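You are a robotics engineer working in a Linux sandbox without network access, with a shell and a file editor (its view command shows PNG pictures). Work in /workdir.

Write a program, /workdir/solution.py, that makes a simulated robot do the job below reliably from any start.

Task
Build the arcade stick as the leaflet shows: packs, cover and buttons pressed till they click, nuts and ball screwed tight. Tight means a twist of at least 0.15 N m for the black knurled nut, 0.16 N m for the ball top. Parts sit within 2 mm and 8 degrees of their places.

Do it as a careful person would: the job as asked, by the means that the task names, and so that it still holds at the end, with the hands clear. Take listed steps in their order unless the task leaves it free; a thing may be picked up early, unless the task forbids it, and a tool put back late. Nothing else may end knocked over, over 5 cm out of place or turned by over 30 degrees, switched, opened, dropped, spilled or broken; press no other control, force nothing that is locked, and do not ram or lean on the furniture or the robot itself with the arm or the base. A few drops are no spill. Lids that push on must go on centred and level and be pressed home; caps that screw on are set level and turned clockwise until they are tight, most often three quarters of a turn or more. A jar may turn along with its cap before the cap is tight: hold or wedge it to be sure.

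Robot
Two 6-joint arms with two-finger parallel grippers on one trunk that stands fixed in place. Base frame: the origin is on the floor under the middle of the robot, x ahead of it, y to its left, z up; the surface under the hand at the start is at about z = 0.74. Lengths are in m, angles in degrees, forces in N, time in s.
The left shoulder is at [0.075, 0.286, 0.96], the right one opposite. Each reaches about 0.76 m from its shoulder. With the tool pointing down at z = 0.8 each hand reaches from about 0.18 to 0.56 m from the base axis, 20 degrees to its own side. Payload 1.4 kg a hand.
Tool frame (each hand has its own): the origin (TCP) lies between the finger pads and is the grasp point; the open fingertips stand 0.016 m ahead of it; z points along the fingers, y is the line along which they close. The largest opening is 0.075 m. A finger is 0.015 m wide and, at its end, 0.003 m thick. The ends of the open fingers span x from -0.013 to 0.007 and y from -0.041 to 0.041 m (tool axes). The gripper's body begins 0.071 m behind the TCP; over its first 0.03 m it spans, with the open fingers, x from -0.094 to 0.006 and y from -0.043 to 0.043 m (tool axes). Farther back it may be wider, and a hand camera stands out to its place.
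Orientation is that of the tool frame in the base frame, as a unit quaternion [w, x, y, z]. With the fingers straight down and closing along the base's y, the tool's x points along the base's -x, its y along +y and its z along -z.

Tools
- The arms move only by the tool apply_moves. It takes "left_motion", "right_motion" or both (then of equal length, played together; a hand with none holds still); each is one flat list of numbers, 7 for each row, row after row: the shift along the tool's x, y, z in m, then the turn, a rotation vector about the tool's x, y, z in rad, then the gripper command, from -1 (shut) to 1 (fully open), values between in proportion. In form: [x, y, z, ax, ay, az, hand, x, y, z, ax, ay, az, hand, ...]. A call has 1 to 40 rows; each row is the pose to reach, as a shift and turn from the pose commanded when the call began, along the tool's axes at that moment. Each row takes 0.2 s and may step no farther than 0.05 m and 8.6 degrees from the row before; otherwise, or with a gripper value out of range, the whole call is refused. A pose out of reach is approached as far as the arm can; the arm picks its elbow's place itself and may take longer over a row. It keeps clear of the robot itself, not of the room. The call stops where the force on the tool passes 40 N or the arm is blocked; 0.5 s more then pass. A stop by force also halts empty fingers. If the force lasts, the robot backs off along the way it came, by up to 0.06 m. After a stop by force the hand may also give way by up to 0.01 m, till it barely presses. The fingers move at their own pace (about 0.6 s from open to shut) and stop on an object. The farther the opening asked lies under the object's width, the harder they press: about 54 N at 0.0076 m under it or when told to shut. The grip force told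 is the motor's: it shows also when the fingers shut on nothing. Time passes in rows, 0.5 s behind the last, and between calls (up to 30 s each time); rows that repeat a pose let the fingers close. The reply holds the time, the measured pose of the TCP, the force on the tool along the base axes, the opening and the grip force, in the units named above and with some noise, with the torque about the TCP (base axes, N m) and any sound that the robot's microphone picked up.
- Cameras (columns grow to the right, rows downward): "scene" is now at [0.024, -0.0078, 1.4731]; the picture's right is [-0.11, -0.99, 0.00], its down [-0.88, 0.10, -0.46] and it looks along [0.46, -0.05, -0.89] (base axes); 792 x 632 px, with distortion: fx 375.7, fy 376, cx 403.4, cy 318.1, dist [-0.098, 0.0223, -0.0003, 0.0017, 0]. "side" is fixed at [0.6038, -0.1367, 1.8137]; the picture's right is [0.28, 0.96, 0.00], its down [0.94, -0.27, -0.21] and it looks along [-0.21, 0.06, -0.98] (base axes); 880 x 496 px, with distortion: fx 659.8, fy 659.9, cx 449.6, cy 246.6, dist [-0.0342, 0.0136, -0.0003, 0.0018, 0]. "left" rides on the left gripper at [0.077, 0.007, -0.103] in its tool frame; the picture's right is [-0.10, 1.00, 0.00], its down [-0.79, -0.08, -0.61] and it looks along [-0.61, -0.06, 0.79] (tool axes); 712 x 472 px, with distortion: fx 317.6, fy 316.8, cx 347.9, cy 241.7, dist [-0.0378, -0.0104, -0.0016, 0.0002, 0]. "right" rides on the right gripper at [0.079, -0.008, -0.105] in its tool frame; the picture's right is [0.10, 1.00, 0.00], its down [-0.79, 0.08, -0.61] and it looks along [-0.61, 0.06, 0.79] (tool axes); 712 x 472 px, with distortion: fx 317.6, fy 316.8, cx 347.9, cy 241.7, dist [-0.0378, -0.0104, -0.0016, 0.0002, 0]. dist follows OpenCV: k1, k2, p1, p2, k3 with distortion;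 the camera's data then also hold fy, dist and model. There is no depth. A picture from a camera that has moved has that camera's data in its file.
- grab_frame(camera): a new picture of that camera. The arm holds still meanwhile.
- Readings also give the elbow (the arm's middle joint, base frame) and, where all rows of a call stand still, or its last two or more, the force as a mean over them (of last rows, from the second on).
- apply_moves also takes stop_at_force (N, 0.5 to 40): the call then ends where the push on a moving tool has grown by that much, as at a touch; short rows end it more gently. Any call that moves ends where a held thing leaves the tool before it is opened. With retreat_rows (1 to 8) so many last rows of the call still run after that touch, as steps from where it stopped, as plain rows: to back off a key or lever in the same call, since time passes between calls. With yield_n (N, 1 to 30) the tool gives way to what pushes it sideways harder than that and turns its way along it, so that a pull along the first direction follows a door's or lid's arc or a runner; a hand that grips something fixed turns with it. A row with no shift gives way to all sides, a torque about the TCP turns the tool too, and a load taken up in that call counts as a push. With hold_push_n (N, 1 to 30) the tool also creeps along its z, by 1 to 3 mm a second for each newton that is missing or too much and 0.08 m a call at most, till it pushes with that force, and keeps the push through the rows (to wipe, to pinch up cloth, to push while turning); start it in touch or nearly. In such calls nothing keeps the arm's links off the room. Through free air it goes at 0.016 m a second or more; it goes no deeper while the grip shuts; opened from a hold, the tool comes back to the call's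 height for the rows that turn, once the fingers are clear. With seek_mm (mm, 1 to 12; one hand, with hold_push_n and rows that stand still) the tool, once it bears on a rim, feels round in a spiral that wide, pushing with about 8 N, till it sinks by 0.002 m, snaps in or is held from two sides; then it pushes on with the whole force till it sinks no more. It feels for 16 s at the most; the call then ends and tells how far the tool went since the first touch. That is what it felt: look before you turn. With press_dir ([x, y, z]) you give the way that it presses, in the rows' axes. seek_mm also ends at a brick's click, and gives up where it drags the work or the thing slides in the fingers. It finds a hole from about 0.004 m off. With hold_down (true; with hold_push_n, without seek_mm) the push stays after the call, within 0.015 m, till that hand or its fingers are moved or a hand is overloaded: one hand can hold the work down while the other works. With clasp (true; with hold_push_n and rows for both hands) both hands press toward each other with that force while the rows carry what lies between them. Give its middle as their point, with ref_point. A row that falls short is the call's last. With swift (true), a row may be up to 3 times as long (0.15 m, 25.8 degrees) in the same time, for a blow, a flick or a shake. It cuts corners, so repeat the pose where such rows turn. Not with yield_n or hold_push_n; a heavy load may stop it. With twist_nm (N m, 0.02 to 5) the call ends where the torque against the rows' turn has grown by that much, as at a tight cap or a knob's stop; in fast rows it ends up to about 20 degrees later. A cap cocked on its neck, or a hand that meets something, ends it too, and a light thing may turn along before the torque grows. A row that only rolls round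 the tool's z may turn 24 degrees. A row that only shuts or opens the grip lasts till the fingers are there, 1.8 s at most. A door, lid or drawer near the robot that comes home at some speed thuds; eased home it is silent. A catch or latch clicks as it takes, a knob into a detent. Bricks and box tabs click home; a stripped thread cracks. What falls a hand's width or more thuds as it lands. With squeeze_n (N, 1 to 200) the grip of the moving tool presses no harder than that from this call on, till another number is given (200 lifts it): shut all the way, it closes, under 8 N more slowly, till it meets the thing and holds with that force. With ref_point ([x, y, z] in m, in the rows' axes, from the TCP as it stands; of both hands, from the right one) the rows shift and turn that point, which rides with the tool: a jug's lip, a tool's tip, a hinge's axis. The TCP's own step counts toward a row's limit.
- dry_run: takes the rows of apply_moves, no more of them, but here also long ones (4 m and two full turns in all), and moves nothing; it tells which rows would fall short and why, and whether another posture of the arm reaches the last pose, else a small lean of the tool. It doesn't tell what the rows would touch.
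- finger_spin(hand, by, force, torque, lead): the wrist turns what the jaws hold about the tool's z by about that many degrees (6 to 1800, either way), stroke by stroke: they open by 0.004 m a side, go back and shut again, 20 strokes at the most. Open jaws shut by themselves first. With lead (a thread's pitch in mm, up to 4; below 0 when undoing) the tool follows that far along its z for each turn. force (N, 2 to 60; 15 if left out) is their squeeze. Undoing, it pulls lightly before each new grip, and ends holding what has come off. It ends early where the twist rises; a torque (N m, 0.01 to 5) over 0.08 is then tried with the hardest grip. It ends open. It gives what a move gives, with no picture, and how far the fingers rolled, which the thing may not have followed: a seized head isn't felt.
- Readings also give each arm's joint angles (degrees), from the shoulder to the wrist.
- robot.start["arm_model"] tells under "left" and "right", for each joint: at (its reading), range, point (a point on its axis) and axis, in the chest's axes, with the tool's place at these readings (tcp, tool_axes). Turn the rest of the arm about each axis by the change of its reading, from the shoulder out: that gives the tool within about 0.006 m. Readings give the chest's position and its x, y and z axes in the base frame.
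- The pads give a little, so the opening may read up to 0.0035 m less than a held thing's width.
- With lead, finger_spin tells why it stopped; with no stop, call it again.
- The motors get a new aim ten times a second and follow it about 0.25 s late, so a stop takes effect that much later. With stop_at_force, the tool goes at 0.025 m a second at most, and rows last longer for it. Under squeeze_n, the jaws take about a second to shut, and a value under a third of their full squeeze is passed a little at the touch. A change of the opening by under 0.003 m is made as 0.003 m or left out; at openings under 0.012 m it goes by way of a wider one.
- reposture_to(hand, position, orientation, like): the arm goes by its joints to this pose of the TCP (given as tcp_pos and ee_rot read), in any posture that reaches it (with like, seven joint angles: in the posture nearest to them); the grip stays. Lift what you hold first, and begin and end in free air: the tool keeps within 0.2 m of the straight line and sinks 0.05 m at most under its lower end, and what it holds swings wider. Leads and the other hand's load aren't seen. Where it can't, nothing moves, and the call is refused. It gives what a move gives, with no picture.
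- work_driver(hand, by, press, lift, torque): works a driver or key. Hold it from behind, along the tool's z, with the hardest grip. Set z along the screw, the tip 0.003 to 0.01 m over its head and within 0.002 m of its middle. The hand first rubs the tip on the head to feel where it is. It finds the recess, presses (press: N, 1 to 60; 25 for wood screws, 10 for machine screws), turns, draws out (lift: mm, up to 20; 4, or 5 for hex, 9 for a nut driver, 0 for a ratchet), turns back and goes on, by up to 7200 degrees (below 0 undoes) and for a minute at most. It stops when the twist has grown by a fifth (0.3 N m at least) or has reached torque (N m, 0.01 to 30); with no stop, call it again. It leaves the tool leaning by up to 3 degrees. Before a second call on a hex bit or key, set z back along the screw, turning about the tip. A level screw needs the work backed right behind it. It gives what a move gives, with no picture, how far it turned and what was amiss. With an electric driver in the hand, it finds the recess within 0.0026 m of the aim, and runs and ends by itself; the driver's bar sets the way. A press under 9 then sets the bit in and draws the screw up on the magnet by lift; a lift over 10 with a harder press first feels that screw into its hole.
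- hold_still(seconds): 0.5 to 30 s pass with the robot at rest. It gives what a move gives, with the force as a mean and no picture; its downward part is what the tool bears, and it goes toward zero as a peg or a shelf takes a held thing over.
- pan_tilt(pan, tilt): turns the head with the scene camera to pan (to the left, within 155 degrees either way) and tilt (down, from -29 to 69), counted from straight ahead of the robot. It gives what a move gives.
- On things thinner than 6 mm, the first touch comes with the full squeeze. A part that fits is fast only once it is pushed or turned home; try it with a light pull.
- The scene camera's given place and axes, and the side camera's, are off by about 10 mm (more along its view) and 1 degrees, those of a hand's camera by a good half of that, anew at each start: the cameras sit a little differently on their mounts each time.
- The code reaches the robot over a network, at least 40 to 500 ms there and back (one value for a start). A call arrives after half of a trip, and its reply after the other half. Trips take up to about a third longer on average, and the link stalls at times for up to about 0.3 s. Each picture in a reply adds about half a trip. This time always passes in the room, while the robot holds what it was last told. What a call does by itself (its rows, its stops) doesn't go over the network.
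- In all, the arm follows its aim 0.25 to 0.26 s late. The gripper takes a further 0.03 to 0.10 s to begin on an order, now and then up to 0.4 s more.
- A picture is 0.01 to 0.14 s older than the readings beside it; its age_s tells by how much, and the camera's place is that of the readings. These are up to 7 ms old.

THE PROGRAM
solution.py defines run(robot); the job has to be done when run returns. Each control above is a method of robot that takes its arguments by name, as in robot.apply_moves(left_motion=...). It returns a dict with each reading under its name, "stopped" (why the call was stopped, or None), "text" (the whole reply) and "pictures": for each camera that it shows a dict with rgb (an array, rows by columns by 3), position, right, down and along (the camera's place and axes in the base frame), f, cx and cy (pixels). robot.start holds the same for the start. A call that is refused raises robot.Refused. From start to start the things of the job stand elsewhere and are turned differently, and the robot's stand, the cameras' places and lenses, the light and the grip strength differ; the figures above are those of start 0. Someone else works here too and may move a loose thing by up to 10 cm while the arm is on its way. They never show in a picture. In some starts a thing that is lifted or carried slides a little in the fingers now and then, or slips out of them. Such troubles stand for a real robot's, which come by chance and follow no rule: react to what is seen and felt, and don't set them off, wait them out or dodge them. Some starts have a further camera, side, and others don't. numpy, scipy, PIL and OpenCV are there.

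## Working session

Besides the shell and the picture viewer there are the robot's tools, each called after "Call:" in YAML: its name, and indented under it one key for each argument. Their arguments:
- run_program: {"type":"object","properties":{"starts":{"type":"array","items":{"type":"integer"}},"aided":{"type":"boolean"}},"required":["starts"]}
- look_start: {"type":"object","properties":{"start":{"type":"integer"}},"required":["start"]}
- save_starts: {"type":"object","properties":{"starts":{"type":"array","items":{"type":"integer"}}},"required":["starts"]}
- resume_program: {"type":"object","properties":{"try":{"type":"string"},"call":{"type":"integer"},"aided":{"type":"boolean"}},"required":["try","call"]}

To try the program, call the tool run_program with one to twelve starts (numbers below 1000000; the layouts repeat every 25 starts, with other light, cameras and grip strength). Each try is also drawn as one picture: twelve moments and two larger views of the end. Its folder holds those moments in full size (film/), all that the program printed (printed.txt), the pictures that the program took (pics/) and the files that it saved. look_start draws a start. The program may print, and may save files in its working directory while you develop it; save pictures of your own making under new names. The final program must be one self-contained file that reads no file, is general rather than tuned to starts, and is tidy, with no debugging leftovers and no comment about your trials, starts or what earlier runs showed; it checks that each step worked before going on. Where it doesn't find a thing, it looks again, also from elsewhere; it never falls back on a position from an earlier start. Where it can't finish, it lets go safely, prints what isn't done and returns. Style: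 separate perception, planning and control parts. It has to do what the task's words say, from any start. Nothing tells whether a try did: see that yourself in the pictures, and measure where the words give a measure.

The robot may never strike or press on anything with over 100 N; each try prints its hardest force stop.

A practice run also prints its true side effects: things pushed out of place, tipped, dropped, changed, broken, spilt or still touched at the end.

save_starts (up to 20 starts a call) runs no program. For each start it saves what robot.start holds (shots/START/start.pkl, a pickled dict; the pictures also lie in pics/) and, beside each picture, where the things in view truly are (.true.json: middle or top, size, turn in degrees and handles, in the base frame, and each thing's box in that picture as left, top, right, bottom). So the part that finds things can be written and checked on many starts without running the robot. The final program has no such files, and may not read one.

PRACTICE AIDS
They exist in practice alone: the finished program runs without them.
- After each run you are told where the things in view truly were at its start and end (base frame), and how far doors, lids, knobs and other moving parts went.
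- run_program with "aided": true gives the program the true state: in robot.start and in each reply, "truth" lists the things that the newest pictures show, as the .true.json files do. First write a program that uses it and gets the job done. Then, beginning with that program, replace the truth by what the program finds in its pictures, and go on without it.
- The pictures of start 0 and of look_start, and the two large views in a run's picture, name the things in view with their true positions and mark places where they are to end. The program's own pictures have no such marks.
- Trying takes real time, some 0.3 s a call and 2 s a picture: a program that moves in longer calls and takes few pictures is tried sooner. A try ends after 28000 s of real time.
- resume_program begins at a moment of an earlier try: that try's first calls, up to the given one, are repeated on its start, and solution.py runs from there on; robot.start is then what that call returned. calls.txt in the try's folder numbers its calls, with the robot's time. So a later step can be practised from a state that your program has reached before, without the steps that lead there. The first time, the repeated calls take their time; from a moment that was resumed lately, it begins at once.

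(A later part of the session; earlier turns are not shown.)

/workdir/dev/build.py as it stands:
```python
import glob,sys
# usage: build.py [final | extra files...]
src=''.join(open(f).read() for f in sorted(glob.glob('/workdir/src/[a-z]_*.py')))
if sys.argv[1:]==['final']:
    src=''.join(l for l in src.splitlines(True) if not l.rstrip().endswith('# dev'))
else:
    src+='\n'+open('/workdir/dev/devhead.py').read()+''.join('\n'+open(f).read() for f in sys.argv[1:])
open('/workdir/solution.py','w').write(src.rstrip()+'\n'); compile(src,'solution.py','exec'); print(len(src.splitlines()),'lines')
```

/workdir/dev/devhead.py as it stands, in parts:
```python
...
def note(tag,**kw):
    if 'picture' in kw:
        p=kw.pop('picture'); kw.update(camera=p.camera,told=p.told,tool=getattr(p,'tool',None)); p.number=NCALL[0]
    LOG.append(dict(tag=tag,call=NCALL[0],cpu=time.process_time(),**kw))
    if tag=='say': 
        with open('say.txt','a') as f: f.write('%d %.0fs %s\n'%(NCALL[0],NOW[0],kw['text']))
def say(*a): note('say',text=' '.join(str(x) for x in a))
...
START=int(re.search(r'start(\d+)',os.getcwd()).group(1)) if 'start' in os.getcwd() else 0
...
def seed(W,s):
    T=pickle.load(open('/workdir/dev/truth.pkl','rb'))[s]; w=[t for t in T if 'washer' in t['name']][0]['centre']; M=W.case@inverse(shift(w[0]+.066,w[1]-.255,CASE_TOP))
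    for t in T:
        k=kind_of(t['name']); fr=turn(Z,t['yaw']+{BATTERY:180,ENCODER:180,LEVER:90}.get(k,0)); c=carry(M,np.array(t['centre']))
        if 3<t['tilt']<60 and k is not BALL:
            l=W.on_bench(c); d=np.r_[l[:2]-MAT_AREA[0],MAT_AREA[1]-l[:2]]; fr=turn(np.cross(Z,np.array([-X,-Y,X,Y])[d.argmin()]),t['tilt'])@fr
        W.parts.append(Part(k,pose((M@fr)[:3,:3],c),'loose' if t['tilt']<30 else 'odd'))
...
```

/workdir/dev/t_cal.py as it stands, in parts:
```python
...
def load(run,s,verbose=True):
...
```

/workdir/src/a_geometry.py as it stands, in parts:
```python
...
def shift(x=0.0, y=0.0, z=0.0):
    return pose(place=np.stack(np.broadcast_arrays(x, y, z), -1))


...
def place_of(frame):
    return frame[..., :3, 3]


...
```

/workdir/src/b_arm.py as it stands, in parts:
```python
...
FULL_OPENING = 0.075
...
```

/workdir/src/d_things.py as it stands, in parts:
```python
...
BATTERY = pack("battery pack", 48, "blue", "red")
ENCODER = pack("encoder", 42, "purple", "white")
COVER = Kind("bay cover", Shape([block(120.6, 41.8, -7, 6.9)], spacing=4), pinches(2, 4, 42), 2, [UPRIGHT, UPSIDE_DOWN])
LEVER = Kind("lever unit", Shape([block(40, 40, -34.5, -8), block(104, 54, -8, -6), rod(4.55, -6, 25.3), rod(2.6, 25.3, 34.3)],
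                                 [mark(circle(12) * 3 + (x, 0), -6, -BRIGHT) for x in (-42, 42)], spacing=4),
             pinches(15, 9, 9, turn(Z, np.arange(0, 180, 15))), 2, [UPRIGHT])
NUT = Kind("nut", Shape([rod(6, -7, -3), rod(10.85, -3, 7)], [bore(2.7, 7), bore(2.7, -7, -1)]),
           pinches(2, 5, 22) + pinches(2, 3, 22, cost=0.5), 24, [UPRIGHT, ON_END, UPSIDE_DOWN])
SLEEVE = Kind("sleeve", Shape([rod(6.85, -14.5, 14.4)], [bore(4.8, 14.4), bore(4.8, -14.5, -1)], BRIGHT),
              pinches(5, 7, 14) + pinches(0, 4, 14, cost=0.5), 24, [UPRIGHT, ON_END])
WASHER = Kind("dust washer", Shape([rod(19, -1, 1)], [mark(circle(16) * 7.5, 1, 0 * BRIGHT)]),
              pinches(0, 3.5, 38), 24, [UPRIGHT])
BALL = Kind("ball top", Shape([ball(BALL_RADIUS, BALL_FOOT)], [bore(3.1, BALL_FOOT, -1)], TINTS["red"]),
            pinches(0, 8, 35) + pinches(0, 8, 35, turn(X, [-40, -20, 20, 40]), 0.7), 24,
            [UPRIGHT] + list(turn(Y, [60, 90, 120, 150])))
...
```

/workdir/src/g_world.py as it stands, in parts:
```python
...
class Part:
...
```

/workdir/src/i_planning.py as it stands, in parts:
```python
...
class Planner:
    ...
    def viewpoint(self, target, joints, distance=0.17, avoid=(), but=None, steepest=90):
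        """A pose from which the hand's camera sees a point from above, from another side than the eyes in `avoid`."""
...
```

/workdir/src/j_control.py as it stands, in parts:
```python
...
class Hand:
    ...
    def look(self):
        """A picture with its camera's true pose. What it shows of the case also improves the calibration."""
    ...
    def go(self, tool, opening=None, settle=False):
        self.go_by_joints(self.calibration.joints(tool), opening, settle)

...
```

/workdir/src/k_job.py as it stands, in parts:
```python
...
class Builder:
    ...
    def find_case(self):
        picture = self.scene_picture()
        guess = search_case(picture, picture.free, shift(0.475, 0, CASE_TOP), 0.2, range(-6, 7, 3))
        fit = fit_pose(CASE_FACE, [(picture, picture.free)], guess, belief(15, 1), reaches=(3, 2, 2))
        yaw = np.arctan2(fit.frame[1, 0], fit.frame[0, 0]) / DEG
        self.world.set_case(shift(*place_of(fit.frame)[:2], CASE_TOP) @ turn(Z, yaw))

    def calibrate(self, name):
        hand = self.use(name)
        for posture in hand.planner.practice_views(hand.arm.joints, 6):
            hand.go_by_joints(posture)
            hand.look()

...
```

```bash
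cd /workdir && cat > dev/e8.py <<'EOF'
def main(robot):
    s=START%25; b=Builder(robot); b.find_case(); seed(b.world,s); note('case',case=b.world.case); T=pickle.load(open('/workdir/dev/truth.pkl','rb'))[s]
    for name in ('left','right'):
        b.calibrate(name); h=b.hands[name]; todo=[]
        for p,t in zip(b.world.parts,T):
            if (p.frame[1,3]>0)!=(name=='left'): continue
            n=2 if t['tilt']>3 or p.kind is BALL else int(p.kind in (SLEEVE,LEVER,COVER,ENCODER) and s%2==0 or p.kind in (NUT,WASHER,BATTERY) and s%2==1)
            if n: todo.append((p,n))
        if name=='right': todo+=[(Part(NUT,b.world.case@shift(x,-.33,-.04)),1) for x in (-.1,.07)]
        for p,n in todo:
            eyes=[]
            for k in range(n):
                tool=h.planner.viewpoint(place_of(p.frame),h.arm.joints,but=p,avoid=eyes,steepest=90 if k==0 else 55)
                if tool is None: say('no view',p.kind.name); continue
                h.go(tool,FULL_OPENING); pic=h.look(); eyes.append(pic.eye); note('target',kind=p.kind.name,frame=p.frame,number=pic.number)
EOF
python3 dev/build.py dev/e8.py && python3 dev/fake.py 327 && python3 dev/fake.py 336
```

```text
1611 lines
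```

Call:
run_program:
  starts: [325,327,328,329,330,331,332,333,334,335,336,337]

```text
start 325: the program ran to its end; ended at 66 s after 51 calls; force stops 0; side effects: none; picture: runs/011_start325/film.png
truly, at the start (base frame, m): lever unit middle [0.445, 0.125, 0.782], turned -90.0 degrees; shaft sleeve middle [0.262, -0.114, 0.762], turned 94.0 degrees; dust washer middle [0.335, 0.165, 0.758], turned -90.0 degrees; battery pack middle [0.45, 0.285, 0.756], turned 158.0 degrees; encoder module middle [0.491, 0.185, 0.757], turned 19.0 degrees; bay cover middle [0.27, 0.19, 0.755], turned -90.0 degrees; black knurled nut middle [0.296, -0.308, 0.755], turned 8.0 degrees; black knurled nut middle [0.264, 0.102, 0.755], turned -106.0 degrees; ball top middle [0.313, 0.333, 0.757], turned 159.0 degrees; small white button middle [0.407, -0.457, 0.762], turned -88.0 degrees; small orange button middle [0.228, -0.199, 0.762], turned 93.0 degrees; small white button middle [0.254, -0.441, 0.762], turned 30.0 degrees; large red button middle [0.468, -0.351, 0.762], turned 3.0 degrees; large yellow button middle [0.313, -0.438, 0.762], turned 146.0 degrees; large green button middle [0.404, -0.359, 0.762], turned 173.0 degrees; large blue button middle [0.246, -0.343, 0.762], turned 140.0 degrees
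truly, at the end (base frame, m): lever unit middle [0.445, 0.125, 0.782], turned -90.0 degrees; shaft sleeve middle [0.262, -0.114, 0.762], turned 94.0 degrees; dust washer middle [0.335, 0.165, 0.758], turned -90.0 degrees; battery pack middle [0.45, 0.285, 0.756], turned 158.0 degrees; encoder module middle [0.491, 0.185, 0.757], turned 19.0 degrees; bay cover middle [0.27, 0.19, 0.755], turned -90.0 degrees; black knurled nut middle [0.296, -0.308, 0.755], turned 8.0 degrees; black knurled nut middle [0.264, 0.102, 0.755], turned -106.0 degrees; ball top middle [0.313, 0.334, 0.757], turned 159.0 degrees; small white button middle [0.407, -0.457, 0.762], turned -88.0 degrees; small orange button middle [0.228, -0.199, 0.762], turned 93.0 degrees; small white button middle [0.254, -0.441, 0.762], turned 30.0 degrees; large red button middle [0.468, -0.351, 0.762], turned 3.0 degrees; large yellow button middle [0.313, -0.438, 0.762], turned 146.0 degrees; large green button middle [0.404, -0.359, 0.762], turned 173.0 degrees; large blue button middle [0.246, -0.343, 0.762], turned 140.0 degrees

start 327: the program ran to its end; ended at 90 s after 63 calls; force stops 0; side effects: none; picture: runs/011_start327/film.png
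truly, at the start (base frame, m): lever unit middle [0.541, 0.333, 0.782], turned -60.0 degrees; shaft sleeve middle [0.435, 0.305, 0.762], turned -90.0 degrees; dust washer middle [0.435, 0.365, 0.758], turned -90.0 degrees; battery pack middle [0.557, 0.488, 0.755], turned -171.0 degrees; encoder module middle [0.497, 0.42, 0.757], turned -90.0 degrees; bay cover middle [0.339, 0.256, 0.755], turned -98.0 degrees; black knurled nut middle [0.316, -0.162, 0.748], turned -172.0 degrees; black knurled nut middle [0.353, -0.001, 0.755], turned 166.0 degrees; ball top middle [0.471, 0.565, 0.758], turned 55.0 degrees; small white button middle [0.371, -0.116, 0.762], turned -123.0 degrees; small orange button middle [0.578, -0.139, 0.762], turned 142.0 degrees; small white button middle [0.493, -0.14, 0.762], turned -71.0 degrees; large red button middle [0.436, -0.273, 0.758], turned 143.0 degrees; large yellow button middle [0.454, -0.209, 0.762], turned -137.0 degrees; large green button middle [0.637, -0.193, 0.758], turned 64.0 degrees; large blue button middle [0.364, -0.198, 0.762], turned 143.0 degrees
truly, at the end (base frame, m): lever unit middle [0.541, 0.333, 0.782], turned -60.0 degrees; shaft sleeve middle [0.435, 0.305, 0.762], turned -90.0 degrees; dust washer middle [0.435, 0.365, 0.758], turned -90.0 degrees; battery pack middle [0.557, 0.488, 0.755], turned -171.0 degrees; encoder module middle [0.497, 0.42, 0.757], turned -90.0 degrees; bay cover middle [0.339, 0.256, 0.755], turned -98.0 degrees; black knurled nut middle [0.316, -0.162, 0.748], turned -172.0 degrees; black knurled nut middle [0.353, -0.001, 0.755], turned 166.0 degrees; ball top middle [0.471, 0.565, 0.758], turned 55.0 degrees; small white button middle [0.371, -0.116, 0.762],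 turned -123.0 degrees; small orange button middle [0.578, -0.139, 0.762], turned 142.0 degrees; small white button middle [0.493, -0.14, 0.762], turned -71.0 degrees; large red button middle [0.436, -0.273, 0.758], turned 143.0 degrees; large yellow button middle [0.454, -0.209, 0.762], turned -137.0 degrees; large green button middle [0.637, -0.193, 0.758], turned 64.0 degrees; large blue button middle [0.364, -0.198, 0.762], turned 143.0 degrees

start 328: the program ran to its end; ended at 62 s after 53 calls; force stops 0; side effects: none; picture: runs/011_start328/film.png
truly, at the start (base frame, m): lever unit middle [0.545, 0.125, 0.782], turned -90.0 degrees; shaft sleeve middle [0.454, 0.1, 0.762], turned 141.0 degrees; dust washer middle [0.435, 0.165, 0.758], turned -90.0 degrees; battery pack middle [0.493, 0.288, 0.755], turned -72.0 degrees; encoder module middle [0.497, 0.22, 0.757], turned -90.0 degrees; bay cover middle [0.357, 0.261, 0.755], turned -68.0 degrees; black knurled nut middle [0.359, 0.108, 0.755], turned 127.0 degrees; black knurled nut middle [0.335, -0.092, 0.755], turned -118.0 degrees; ball top middle [0.331, 0.158, 0.765], turned 105.0 degrees; small white button middle [0.381, -0.418, 0.762], turned -110.0 degrees; small orange button middle [0.427, -0.321, 0.762], turned 161.0 degrees; small white button middle [0.375, -0.194, 0.762], turned 8.0 degrees; large red button middle [0.448, -0.432, 0.762], turned 121.0 degrees; large yellow button middle [0.662, -0.407, 0.756], turned 92.0 degrees; large green button middle [0.488, -0.314, 0.762], turned -85.0 degrees; large blue button middle [0.508, -0.412, 0.762], turned -10.0 degrees
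truly, at the end (base frame, m): lever unit middle [0.545, 0.125, 0.782], turned -90.0 degrees; shaft sleeve middle [0.454, 0.1, 0.762], turned 141.0 degrees; dust washer middle [0.435, 0.165, 0.758], turned -90.0 degrees; battery pack middle [0.493, 0.288, 0.755], turned -72.0 degrees; encoder module middle [0.497, 0.22, 0.757], turned -90.0 degrees; bay cover middle [0.357, 0.261, 0.755], turned -68.0 degrees; black knurled nut middle [0.359, 0.108, 0.755], turned 127.0 degrees; black knurled nut middle [0.335, -0.092, 0.755], turned -118.0 degrees; ball top middle [0.331, 0.158, 0.765], turned 105.0 degrees; small white button middle [0.381, -0.418, 0.762], turned -110.0 degrees; small orange button middle [0.427, -0.321, 0.762], turned 161.0 degrees; small white button middle [0.375, -0.194, 0.762], turned 8.0 degrees; large red button middle [0.448, -0.432, 0.762], turned 121.0 degrees; large yellow button middle [0.662, -0.407, 0.756], turned 92.0 degrees; large green button middle [0.488, -0.314, 0.762], turned -85.0 degrees; large blue button middle [0.508, -0.412, 0.762], turned -10.0 degrees

start 329: the program ran to its end; ended at 66 s after 51 calls; force stops 0; side effects: none; picture: runs/011_start329/film.png
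truly, at the start (base frame, m): lever unit middle [0.545, 0.125, 0.782], turned -90.0 degrees; shaft sleeve middle [0.536, 0.269, 0.762], turned 93.0 degrees; dust washer middle [0.435, 0.165, 0.758], turned -90.0 degrees; battery pack middle [0.576, 0.229, 0.757], turned 1.0 degrees; encoder module middle [0.483, 0.278, 0.757], turned -92.0 degrees; bay cover middle [0.37, 0.19, 0.755], turned -90.0 degrees; black knurled nut middle [0.326, -0.057, 0.755], turned -20.0 degrees; black knurled nut middle [0.454, 0.107, 0.755], turned 112.0 degrees; ball top middle [0.433, 0.235, 0.765], turned -90.0 degrees; small white button middle [0.389, -0.291, 0.762], turned 37.0 degrees; small orange button middle [0.327, -0.288, 0.762], turned -147.0 degrees; small white button middle [0.496, -0.437, 0.762], turned 159.0 degrees; large red button middle [0.493, -0.36, 0.762], turned 138.0 degrees; large yellow button middle [0.659, -0.436, 0.756], turned -82.0 degrees; large green button middle [0.35, -0.453, 0.762], turned -20.0 degrees; large blue button middle [0.408, -0.445, 0.762], turned 171.0 degrees
truly, at the end (base frame, m): lever unit middle [0.545, 0.125, 0.782], turned -90.0 degrees; shaft sleeve middle [0.536, 0.269, 0.762], turned 93.0 degrees; dust washer middle [0.435, 0.165, 0.758], turned -90.0 degrees; battery pack middle [0.576, 0.229, 0.757], turned 1.0 degrees; encoder module middle [0.483, 0.278, 0.757], turned -92.0 degrees; bay cover middle [0.37, 0.19, 0.755], turned -90.0 degrees; black knurled nut middle [0.326, -0.057, 0.755], turned -20.0 degrees; black knurled nut middle [0.454, 0.107, 0.755], turned 112.0 degrees; ball top middle [0.433, 0.235, 0.765], turned -90.0 degrees; small white button middle [0.389, -0.291, 0.762], turned 37.0 degrees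; small orange button middle [0.327, -0.288, 0.762], turned -147.0 degrees; small white button middle [0.496, -0.437, 0.762], turned 159.0 degrees; large red button middle [0.493, -0.36, 0.762], turned 138.0 degrees; large yellow button middle [0.659, -0.436, 0.756], turned -82.0 degrees; large green button middle [0.35, -0.453, 0.762], turned -20.0 degrees; large blue button middle [0.408, -0.445, 0.762], turned 171.0 degrees

start 330: the program ran to its end; ended at 67 s after 53 calls; force stops 0; side effects: none; picture: runs/011_start330/film.png
truly, at the start (base frame, m): lever unit middle [0.445, 0.275, 0.782], turned -90.0 degrees; shaft sleeve middle [0.254, 0.209, 0.762], turned 48.0 degrees; dust washer middle [0.335, 0.315, 0.758], turned -90.0 degrees; battery pack middle [0.485, 0.368, 0.757], turned -55.0 degrees; encoder module middle [0.379, 0.422, 0.757], turned -65.0 degrees; bay cover middle [0.27, 0.34, 0.755], turned -90.0 degrees; black knurled nut middle [0.245, 0.438, 0.748], turned -127.0 degrees; black knurled nut middle [0.234, 0.017, 0.755], turned 108.0 degrees; ball top middle [0.283, 0.51, 0.757], turned 63.0 degrees; small white button middle [0.246, -0.074, 0.762], turned 69.0 degrees; small orange button middle [0.328, -0.245, 0.762], turned 15.0 degrees; small white button middle [0.327, -0.197, 0.762], turned 135.0 degrees; large red button middle [0.279, -0.343, 0.756], turned -28.0 degrees; large yellow button middle [0.226, -0.146, 0.762], turned 86.0 degrees; large green button middle [0.283, -0.137, 0.762], turned -93.0 degrees; large blue button middle [0.276, -0.232, 0.762], turned -87.0 degrees
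truly, at the end (base frame, m): lever unit middle [0.445, 0.275, 0.782], turned -90.0 degrees; shaft sleeve middle [0.254, 0.209, 0.762], turned 48.0 degrees; dust washer middle [0.335, 0.315, 0.758], turned -90.0 degrees; battery pack middle [0.485, 0.368, 0.757], turned -55.0 degrees; encoder module middle [0.379, 0.422, 0.757], turned -65.0 degrees; bay cover middle [0.27, 0.34, 0.755], turned -90.0 degrees; black knurled nut middle [0.245, 0.438, 0.748], turned -127.0 degrees; black knurled nut middle [0.234, 0.017, 0.755], turned 108.0 degrees; ball top middle [0.283, 0.51, 0.757], turned 63.0 degrees; small white button middle [0.246, -0.074, 0.762], turned 69.0 degrees; small orange button middle [0.328, -0.245, 0.762], turned 15.0 degrees; small white button middle [0.327, -0.197, 0.762], turned 135.0 degrees; large red button middle [0.279, -0.343, 0.756], turned -28.0 degrees; large yellow button middle [0.226, -0.146, 0.762], turned 86.0 degrees; large green button middle [0.283, -0.137, 0.762], turned -93.0 degrees; large blue button middle [0.276, -0.232, 0.762], turned -87.0 degrees

start 331: the program ran to its end; ended at 66 s after 57 calls; force stops 0; side effects: none; picture: runs/011_start331/film.png
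truly, at the start (base frame, m): lever unit middle [0.445, 0.225, 0.782], turned -90.0 degrees; shaft sleeve middle [0.538, 0.388, 0.746], turned 128.0 degrees; dust washer middle [0.335, 0.265, 0.758], turned -90.0 degrees; battery pack middle [0.479, 0.329, 0.757], turned -86.0 degrees; encoder module middle [0.425, 0.343, 0.757], turned 4.0 degrees; bay cover middle [0.27, 0.29, 0.755], turned -90.0 degrees; black knurled nut middle [0.261, -0.039, 0.755], turned 48.0 degrees; black knurled nut middle [0.277, 0.053, 0.755], turned -152.0 degrees; ball top middle [0.333, 0.335, 0.765], turned -90.0 degrees; small white button middle [0.511, -0.398, 0.753], turned 27.0 degrees; small orange button middle [0.519, -0.318, 0.762], turned 103.0 degrees; small white button middle [0.298, -0.266, 0.762], turned 167.0 degrees; large red button middle [0.43, -0.395, 0.756], turned -1.0 degrees; large yellow button middle [0.392, -0.177, 0.762], turned -154.0 degrees; large green button middle [0.398, -0.267, 0.762], turned -19.0 degrees; large blue button middle [0.248, -0.223, 0.762], turned -108.0 degrees
truly, at the end (base frame, m): lever unit middle [0.445, 0.225, 0.782], turned -90.0 degrees; shaft sleeve middle [0.538, 0.388, 0.746], turned 128.0 degrees; dust washer middle [0.335, 0.265, 0.758], turned -90.0 degrees; battery pack middle [0.479, 0.329, 0.757], turned -86.0 degrees; encoder module middle [0.425, 0.343, 0.757], turned 4.0 degrees; bay cover middle [0.27, 0.29, 0.755], turned -90.0 degrees; black knurled nut middle [0.261, -0.039, 0.755], turned 48.0 degrees; black knurled nut middle [0.277, 0.053, 0.755], turned -152.0 degrees; ball top middle [0.333, 0.335, 0.765], turned -90.0 degrees; small white button middle [0.511, -0.398, 0.753], turned 27.0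 degrees; small orange button middle [0.519, -0.318, 0.762], turned 103.0 degrees; small white button middle [0.298, -0.266, 0.762], turned 167.0 degrees; large red button middle [0.43, -0.395, 0.756], turned -1.0 degrees; large yellow button middle [0.392, -0.177, 0.762], turned -154.0 degrees; large green button middle [0.398, -0.267, 0.762], turned -19.0 degrees; large blue button middle [0.248, -0.223, 0.762], turned -108.0 degrees

start 332: the program ran to its end; ended at 60 s after 51 calls; force stops 0; side effects: none; picture: runs/011_start332/film.png
truly, at the start (base frame, m): lever unit middle [0.595, 0.175, 0.782], turned -90.0 degrees; shaft sleeve middle [0.647, 0.23, 0.762], turned 179.0 degrees; dust washer middle [0.485, 0.215, 0.758], turned -90.0 degrees; battery pack middle [0.483, 0.321, 0.757], turned -32.0 degrees; encoder module middle [0.411, 0.137, 0.757], turned -114.0 degrees; bay cover middle [0.42, 0.24, 0.755], turned -90.0 degrees; black knurled nut middle [0.449, -0.238, 0.755], turned 179.0 degrees; black knurled nut middle [0.575, 0.248, 0.755], turned 33.0 degrees; ball top middle [0.554, 0.425, 0.758], turned 167.0 degrees; small white button middle [0.465, -0.435, 0.753], turned 158.0 degrees; small orange button middle [0.649, -0.241, 0.762], turned -96.0 degrees; small white button middle [0.51, -0.23, 0.762], turned 46.0 degrees; large red button middle [0.555, -0.303, 0.762], turned -90.0 degrees; large yellow button middle [0.426, -0.405, 0.762], turned 78.0 degrees; large green button middle [0.42, -0.053, 0.762], turned -157.0 degrees; large blue button middle [0.385, -0.299, 0.762], turned 20.0 degrees
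truly, at the end (base frame, m): lever unit middle [0.595, 0.175, 0.782], turned -90.0 degrees; shaft sleeve middle [0.647, 0.23, 0.762], turned 179.0 degrees; dust washer middle [0.485, 0.215, 0.758], turned -90.0 degrees; battery pack middle [0.483, 0.321, 0.757], turned -32.0 degrees; encoder module middle [0.411, 0.137, 0.757], turned -114.0 degrees; bay cover middle [0.42, 0.24, 0.755], turned -90.0 degrees; black knurled nut middle [0.449, -0.238, 0.755], turned 179.0 degrees; black knurled nut middle [0.575, 0.248, 0.755], turned 33.0 degrees; ball top middle [0.554, 0.425, 0.758], turned 167.0 degrees; small white button middle [0.465, -0.435, 0.753], turned 158.0 degrees; small orange button middle [0.649, -0.241, 0.762], turned -96.0 degrees; small white button middle [0.51, -0.23, 0.762], turned 46.0 degrees; large red button middle [0.555, -0.303, 0.762], turned -90.0 degrees; large yellow button middle [0.426, -0.405, 0.762], turned 78.0 degrees; large green button middle [0.42, -0.053, 0.762], turned -157.0 degrees; large blue button middle [0.385, -0.299, 0.762], turned 20.0 degrees

start 333: the program ran to its end; ended at 56 s after 47 calls; force stops 0; side effects: none; picture: runs/011_start333/film.png
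truly, at the start (base frame, m): lever unit middle [0.613, 0.171, 0.782], turned -34.0 degrees; shaft sleeve middle [0.424, -0.151, 0.762], turned 102.0 degrees; dust washer middle [0.485, 0.165, 0.758], turned -90.0 degrees; battery pack middle [0.639, 0.262, 0.757], turned 173.0 degrees; encoder module middle [0.558, 0.262, 0.757], turned -4.0 degrees; bay cover middle [0.398, 0.22, 0.755], turned 73.0 degrees; black knurled nut middle [0.388, 0.085, 0.755], turned -39.0 degrees; black knurled nut middle [0.492, 0.213, 0.755], turned -104.0 degrees; ball top middle [0.496, 0.263, 0.765], turned 76.0 degrees; small white button middle [0.585, -0.415, 0.762], turned -99.0 degrees; small orange button middle [0.576, -0.342, 0.762], turned -170.0 degrees; small white button middle [0.435, -0.356, 0.762], turned 124.0 degrees; large red button middle [0.655, -0.392, 0.762], turned -6.0 degrees; large yellow button middle [0.635, -0.451, 0.762], turned -88.0 degrees; large green button middle [0.501, -0.387, 0.762], turned 74.0 degrees; large blue button middle [0.378, -0.299, 0.762], turned -2.0 degrees
truly, at the end (base frame, m): lever unit middle [0.613, 0.171, 0.782], turned -34.0 degrees; shaft sleeve middle [0.424, -0.151, 0.762], turned 102.0 degrees; dust washer middle [0.485, 0.165, 0.758], turned -90.0 degrees; battery pack middle [0.639, 0.262, 0.757], turned 173.0 degrees; encoder module middle [0.558, 0.262, 0.757], turned -4.0 degrees; bay cover middle [0.398, 0.22, 0.755], turned 73.0 degrees; black knurled nut middle [0.388, 0.085, 0.755], turned -39.0 degrees; black knurled nut middle [0.492, 0.213, 0.755], turned -104.0 degrees; ball top middle [0.496, 0.263, 0.765], turned 76.0 degrees; small white button middle [0.585, -0.415, 0.762], turned -99.0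 degrees; small orange button middle [0.576, -0.342, 0.762], turned -170.0 degrees; small white button middle [0.435, -0.356, 0.762], turned 124.0 degrees; large red button middle [0.655, -0.392, 0.762], turned -6.0 degrees; large yellow button middle [0.635, -0.451, 0.762], turned -88.0 degrees; large green button middle [0.501, -0.387, 0.762], turned 74.0 degrees; large blue button middle [0.378, -0.299, 0.762], turned -2.0 degrees

start 334: the program ran to its end; ended at 73 s after 53 calls; force stops 0; side effects: none; picture: runs/011_start334/film.png
truly, at the start (base frame, m): lever unit middle [0.445, 0.225, 0.782], turned -90.0 degrees; shaft sleeve middle [0.265, -0.051, 0.762], turned 80.0 degrees; dust washer middle [0.335, 0.265, 0.758], turned -90.0 degrees; battery pack middle [0.482, 0.365, 0.757], turned -61.0 degrees; encoder module middle [0.421, 0.291, 0.757], turned -58.0 degrees; bay cover middle [0.27, 0.29, 0.755], turned -90.0 degrees; black knurled nut middle [0.234, -0.097, 0.755], turned 65.0 degrees; black knurled nut middle [0.539, 0.264, 0.751], turned -96.0 degrees; ball top middle [0.378, 0.441, 0.757], turned 131.0 degrees; small white button middle [0.463, -0.306, 0.762], turned 124.0 degrees; small orange button middle [0.271, 0.097, 0.762], turned -139.0 degrees; small white button middle [0.238, 0.002, 0.762], turned -37.0 degrees; large red button middle [0.322, -0.339, 0.762], turned 148.0 degrees; large yellow button middle [0.54, -0.269, 0.758], turned -56.0 degrees; large green button middle [0.436, -0.18, 0.762], turned 68.0 degrees; large blue button middle [0.251, -0.357, 0.762], turned 120.0 degrees
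truly, at the end (base frame, m): lever unit middle [0.445, 0.225, 0.782], turned -90.0 degrees; shaft sleeve middle [0.265, -0.051, 0.762], turned 80.0 degrees; dust washer middle [0.335, 0.265, 0.758], turned -90.0 degrees; battery pack middle [0.482, 0.365, 0.757], turned -61.0 degrees; encoder module middle [0.421, 0.291, 0.757], turned -58.0 degrees; bay cover middle [0.27, 0.29, 0.755], turned -90.0 degrees; black knurled nut middle [0.234, -0.097, 0.755], turned 65.0 degrees; black knurled nut middle [0.539, 0.264, 0.751], turned -96.0 degrees; ball top middle [0.378, 0.441, 0.757], turned 131.0 degrees; small white button middle [0.463, -0.306, 0.762], turned 124.0 degrees; small orange button middle [0.271, 0.097, 0.762], turned -139.0 degrees; small white button middle [0.238, 0.002, 0.762], turned -37.0 degrees; large red button middle [0.322, -0.339, 0.762], turned 148.0 degrees; large yellow button middle [0.54, -0.269, 0.758], turned -56.0 degrees; large green button middle [0.436, -0.18, 0.762], turned 68.0 degrees; large blue button middle [0.251, -0.357, 0.762], turned 120.0 degrees

start 335: the program ran to its end; ended at 42 s after 33 calls; force stops 0; side effects: none; picture: runs/011_start335/film.png
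truly, at the start (base frame, m): lever unit middle [0.48, 0.245, 0.782], turned 37.0 degrees; shaft sleeve middle [0.376, 0.138, 0.762], turned 158.0 degrees; dust washer middle [0.335, 0.215, 0.758], turned -90.0 degrees; battery pack middle [0.392, 0.342, 0.755], turned -66.0 degrees; encoder module middle [0.392, 0.207, 0.757], turned 124.0 degrees; bay cover middle [0.24, 0.249, 0.755], turned -107.0 degrees; black knurled nut middle [0.232, -0.072, 0.755], turned -93.0 degrees; black knurled nut middle [0.212, 0.037, 0.749], turned 129.0 degrees; ball top middle [0.367, 0.271, 0.765], turned 0.0 degrees; small white button middle [0.334, -0.318, 0.762], turned -63.0 degrees; small orange button middle [0.48, -0.246, 0.762], turned 166.0 degrees; small white button middle [0.469, -0.387, 0.762], turned -126.0 degrees; large red button middle [0.557, -0.301, 0.756], turned 101.0 degrees; large yellow button middle [0.318, -0.25, 0.762], turned 167.0 degrees; large green button middle [0.413, -0.391, 0.762], turned 103.0 degrees; large blue button middle [0.25, -0.155, 0.762], turned -70.0 degrees
truly, at the end (base frame, m): lever unit middle [0.48, 0.245, 0.782], turned 37.0 degrees; shaft sleeve middle [0.376, 0.138, 0.762], turned 158.0 degrees; dust washer middle [0.335, 0.215, 0.758], turned -90.0 degrees; battery pack middle [0.392, 0.342, 0.755], turned -66.0 degrees; encoder module middle [0.392, 0.207, 0.757], turned 124.0 degrees; bay cover middle [0.24, 0.249, 0.755], turned -107.0 degrees; black knurled nut middle [0.232, -0.072, 0.755], turned -93.0 degrees; black knurled nut middle [0.212, 0.037, 0.749], turned 129.0 degrees; ball top middle [0.367, 0.271, 0.765], turned 0.0 degrees; small white button middle [0.334, -0.318, 0.762], turned -63.0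 degrees; small orange button middle [0.48, -0.246, 0.762], turned 166.0 degrees; small white button middle [0.469, -0.387, 0.762], turned -126.0 degrees; large red button middle [0.557, -0.301, 0.756], turned 101.0 degrees; large yellow button middle [0.318, -0.25, 0.762], turned 167.0 degrees; large green button middle [0.413, -0.391, 0.762], turned 103.0 degrees; large blue button middle [0.25, -0.155, 0.762], turned -70.0 degrees
Traceback (most recent call last):
  File "solution.py", line 1593, in run
    try: main(robot)
         ~~~~^^^^^^^
  File "solution.py", line 1611, in main
    h.go(tool,FULL_OPENING); pic=h.look(); eyes.append(pic.eye); note('target',kind=p.kind.name,frame=p.frame,number=pic.number)
    ~~~~^^^^^^^^^^^^^^^^^^^
  File "solution.py", line 1370, in go
    self.go_by_joints(self.calibration.joints(tool), opening, settle)
    ~~~~~~~~~~~~~~~~~^^^^^^^^^^^^^^^^^^^^^^^^^^^^^^^^^^^^^^^^^^^^^^^^
  File "solution.py", line 1367, in go_by_joints
    self.follow([*np.repeat(corners, 2, 0), *(settling(goal) if settle else [])], opening, swift=self.part is None)
    ~~~~~~~~~~~^^^^^^^^^^^^^^^^^^^^^^^^^^^^^^^^^^^^^^^^^^^^^^^^^^^^^^^^^^^^^^^^^^^^^^^^^^^^^^^^^^^^^^^^^^^^^^^^^^^^
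  File "solution.py", line 1356, in follow
    raise Mishap(f"the {self.name} arm was stopped: {self.arm.reply['stopped']}")
<run_path>.Mishap: the left arm was stopped: None

start 336: the program ran to its end; ended at 91 s after 55 calls; force stops 0; side effects: none; picture: runs/011_start336/film.png
truly, at the start (base frame, m): lever unit middle [0.495, 0.275, 0.782], turned -90.0 degrees; shaft sleeve middle [0.324, 0.214, 0.762], turned 127.0 degrees; dust washer middle [0.385, 0.315, 0.758], turned -90.0 degrees; battery pack middle [0.468, 0.44, 0.755], turned 137.0 degrees; encoder module middle [0.382, 0.44, 0.754], turned -3.0 degrees; bay cover middle [0.302, 0.366, 0.755], turned -70.0 degrees; black knurled nut middle [0.267, 0.116, 0.75], turned -119.0 degrees; black knurled nut middle [0.28, 0.195, 0.755], turned -67.0 degrees; ball top middle [0.687, 0.333, 0.757], turned -152.0 degrees; small white button middle [0.375, -0.289, 0.762], turned -64.0 degrees; small orange button middle [0.449, -0.215, 0.762], turned -3.0 degrees; small white button middle [0.394, -0.153, 0.762], turned 167.0 degrees; large red button middle [0.507, -0.144, 0.762], turned 44.0 degrees; large yellow button middle [0.306, -0.307, 0.762], turned 40.0 degrees; large green button middle [0.295, -0.061, 0.762], turned -135.0 degrees; large blue button middle [0.33, -0.133, 0.762], turned -2.0 degrees
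truly, at the end (base frame, m): lever unit middle [0.482, 0.335, 0.782], turned -82.0 degrees; shaft sleeve middle [0.324, 0.214, 0.762], turned 127.0 degrees; dust washer middle [0.385, 0.315, 0.758], turned -90.0 degrees; battery pack middle [0.468, 0.44, 0.755], turned 137.0 degrees; encoder module middle [0.382, 0.44, 0.754], turned -3.0 degrees; bay cover middle [0.302, 0.366, 0.755], turned -70.0 degrees; black knurled nut middle [0.267, 0.116, 0.75], turned -120.0 degrees; black knurled nut middle [0.28, 0.195, 0.755], turned -67.0 degrees; ball top middle [0.687, 0.333, 0.757], turned -152.0 degrees; small white button middle [0.375, -0.289, 0.762], turned -64.0 degrees; small orange button middle [0.449, -0.215, 0.762], turned -3.0 degrees; small white button middle [0.394, -0.153, 0.762], turned 167.0 degrees; large red button middle [0.507, -0.144, 0.762], turned 44.0 degrees; large yellow button middle [0.306, -0.307, 0.762], turned 40.0 degrees; large green button middle [0.295, -0.061, 0.762], turned -135.0 degrees; large blue button middle [0.33, -0.133, 0.762], turned -2.0 degrees

start 337: the program ran to its end; ended at 94 s after 61 calls; force stops 0; side effects: none; picture: runs/011_start337/film.png
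truly, at the start (base frame, m): lever unit middle [0.545, 0.175, 0.782], turned -90.0 degrees; shaft sleeve middle [0.453, 0.345, 0.746], turned 180.0 degrees; dust washer middle [0.435, 0.215, 0.758], turned -90.0 degrees; battery pack middle [0.584, 0.288, 0.757], turned -108.0 degrees; encoder module middle [0.497, 0.27, 0.757], turned -90.0 degrees; bay cover middle [0.37, 0.24, 0.755], turned -90.0 degrees; black knurled nut middle [0.317, -0.119, 0.75], turned 76.0 degrees; black knurled nut middle [0.317, 0.095, 0.75], turned 90.0 degrees; ball top middle [0.433, 0.285, 0.765], turned -90.0 degrees; small white button middle [0.44, -0.256, 0.762], turned -87.0 degrees; small orange button middle [0.434, -0.355, 0.762], turned 153.0 degrees; small white button middle [0.579, -0.248, 0.762], turned 124.0 degrees; large red button middle [0.332, -0.051, 0.762], turned -18.0 degrees; large yellow button middle [0.591, -0.31, 0.762], turned -178.0 degrees; large green button middle [0.346, 0.028, 0.762], turned -163.0 degrees; large blue button middle [0.407, -0.442, 0.756], turned -5.0 degrees
truly, at the end (base frame, m): lever unit middle [0.545, 0.175, 0.782], turned -90.0 degrees; shaft sleeve middle [0.453, 0.345, 0.746], turned 180.0 degrees; dust washer middle [0.435, 0.215, 0.758], turned -90.0 degrees; battery pack middle [0.584, 0.288, 0.757], turned -108.0 degrees; encoder module middle [0.497, 0.27, 0.757], turned -90.0 degrees; bay cover middle [0.37, 0.24, 0.755], turned -90.0 degrees; black knurled nut middle [0.317, -0.119, 0.75], turned 76.0 degrees; black knurled nut middle [0.317, 0.095, 0.75], turned 90.0 degrees; ball top middle [0.433, 0.285, 0.765], turned -90.0 degrees; small white button middle [0.44, -0.256, 0.762], turned -87.0 degrees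; small orange button middle [0.434, -0.355, 0.762], turned 153.0 degrees; small white button middle [0.579, -0.248, 0.762], turned 124.0 degrees; large red button middle [0.332, -0.051, 0.762], turned -18.0 degrees; large yellow button middle [0.591, -0.31, 0.762], turned -178.0 degrees; large green button middle [0.346, 0.028, 0.762], turned -163.0 degrees; large blue button middle [0.407, -0.442, 0.756], turned -5.0 degrees
```

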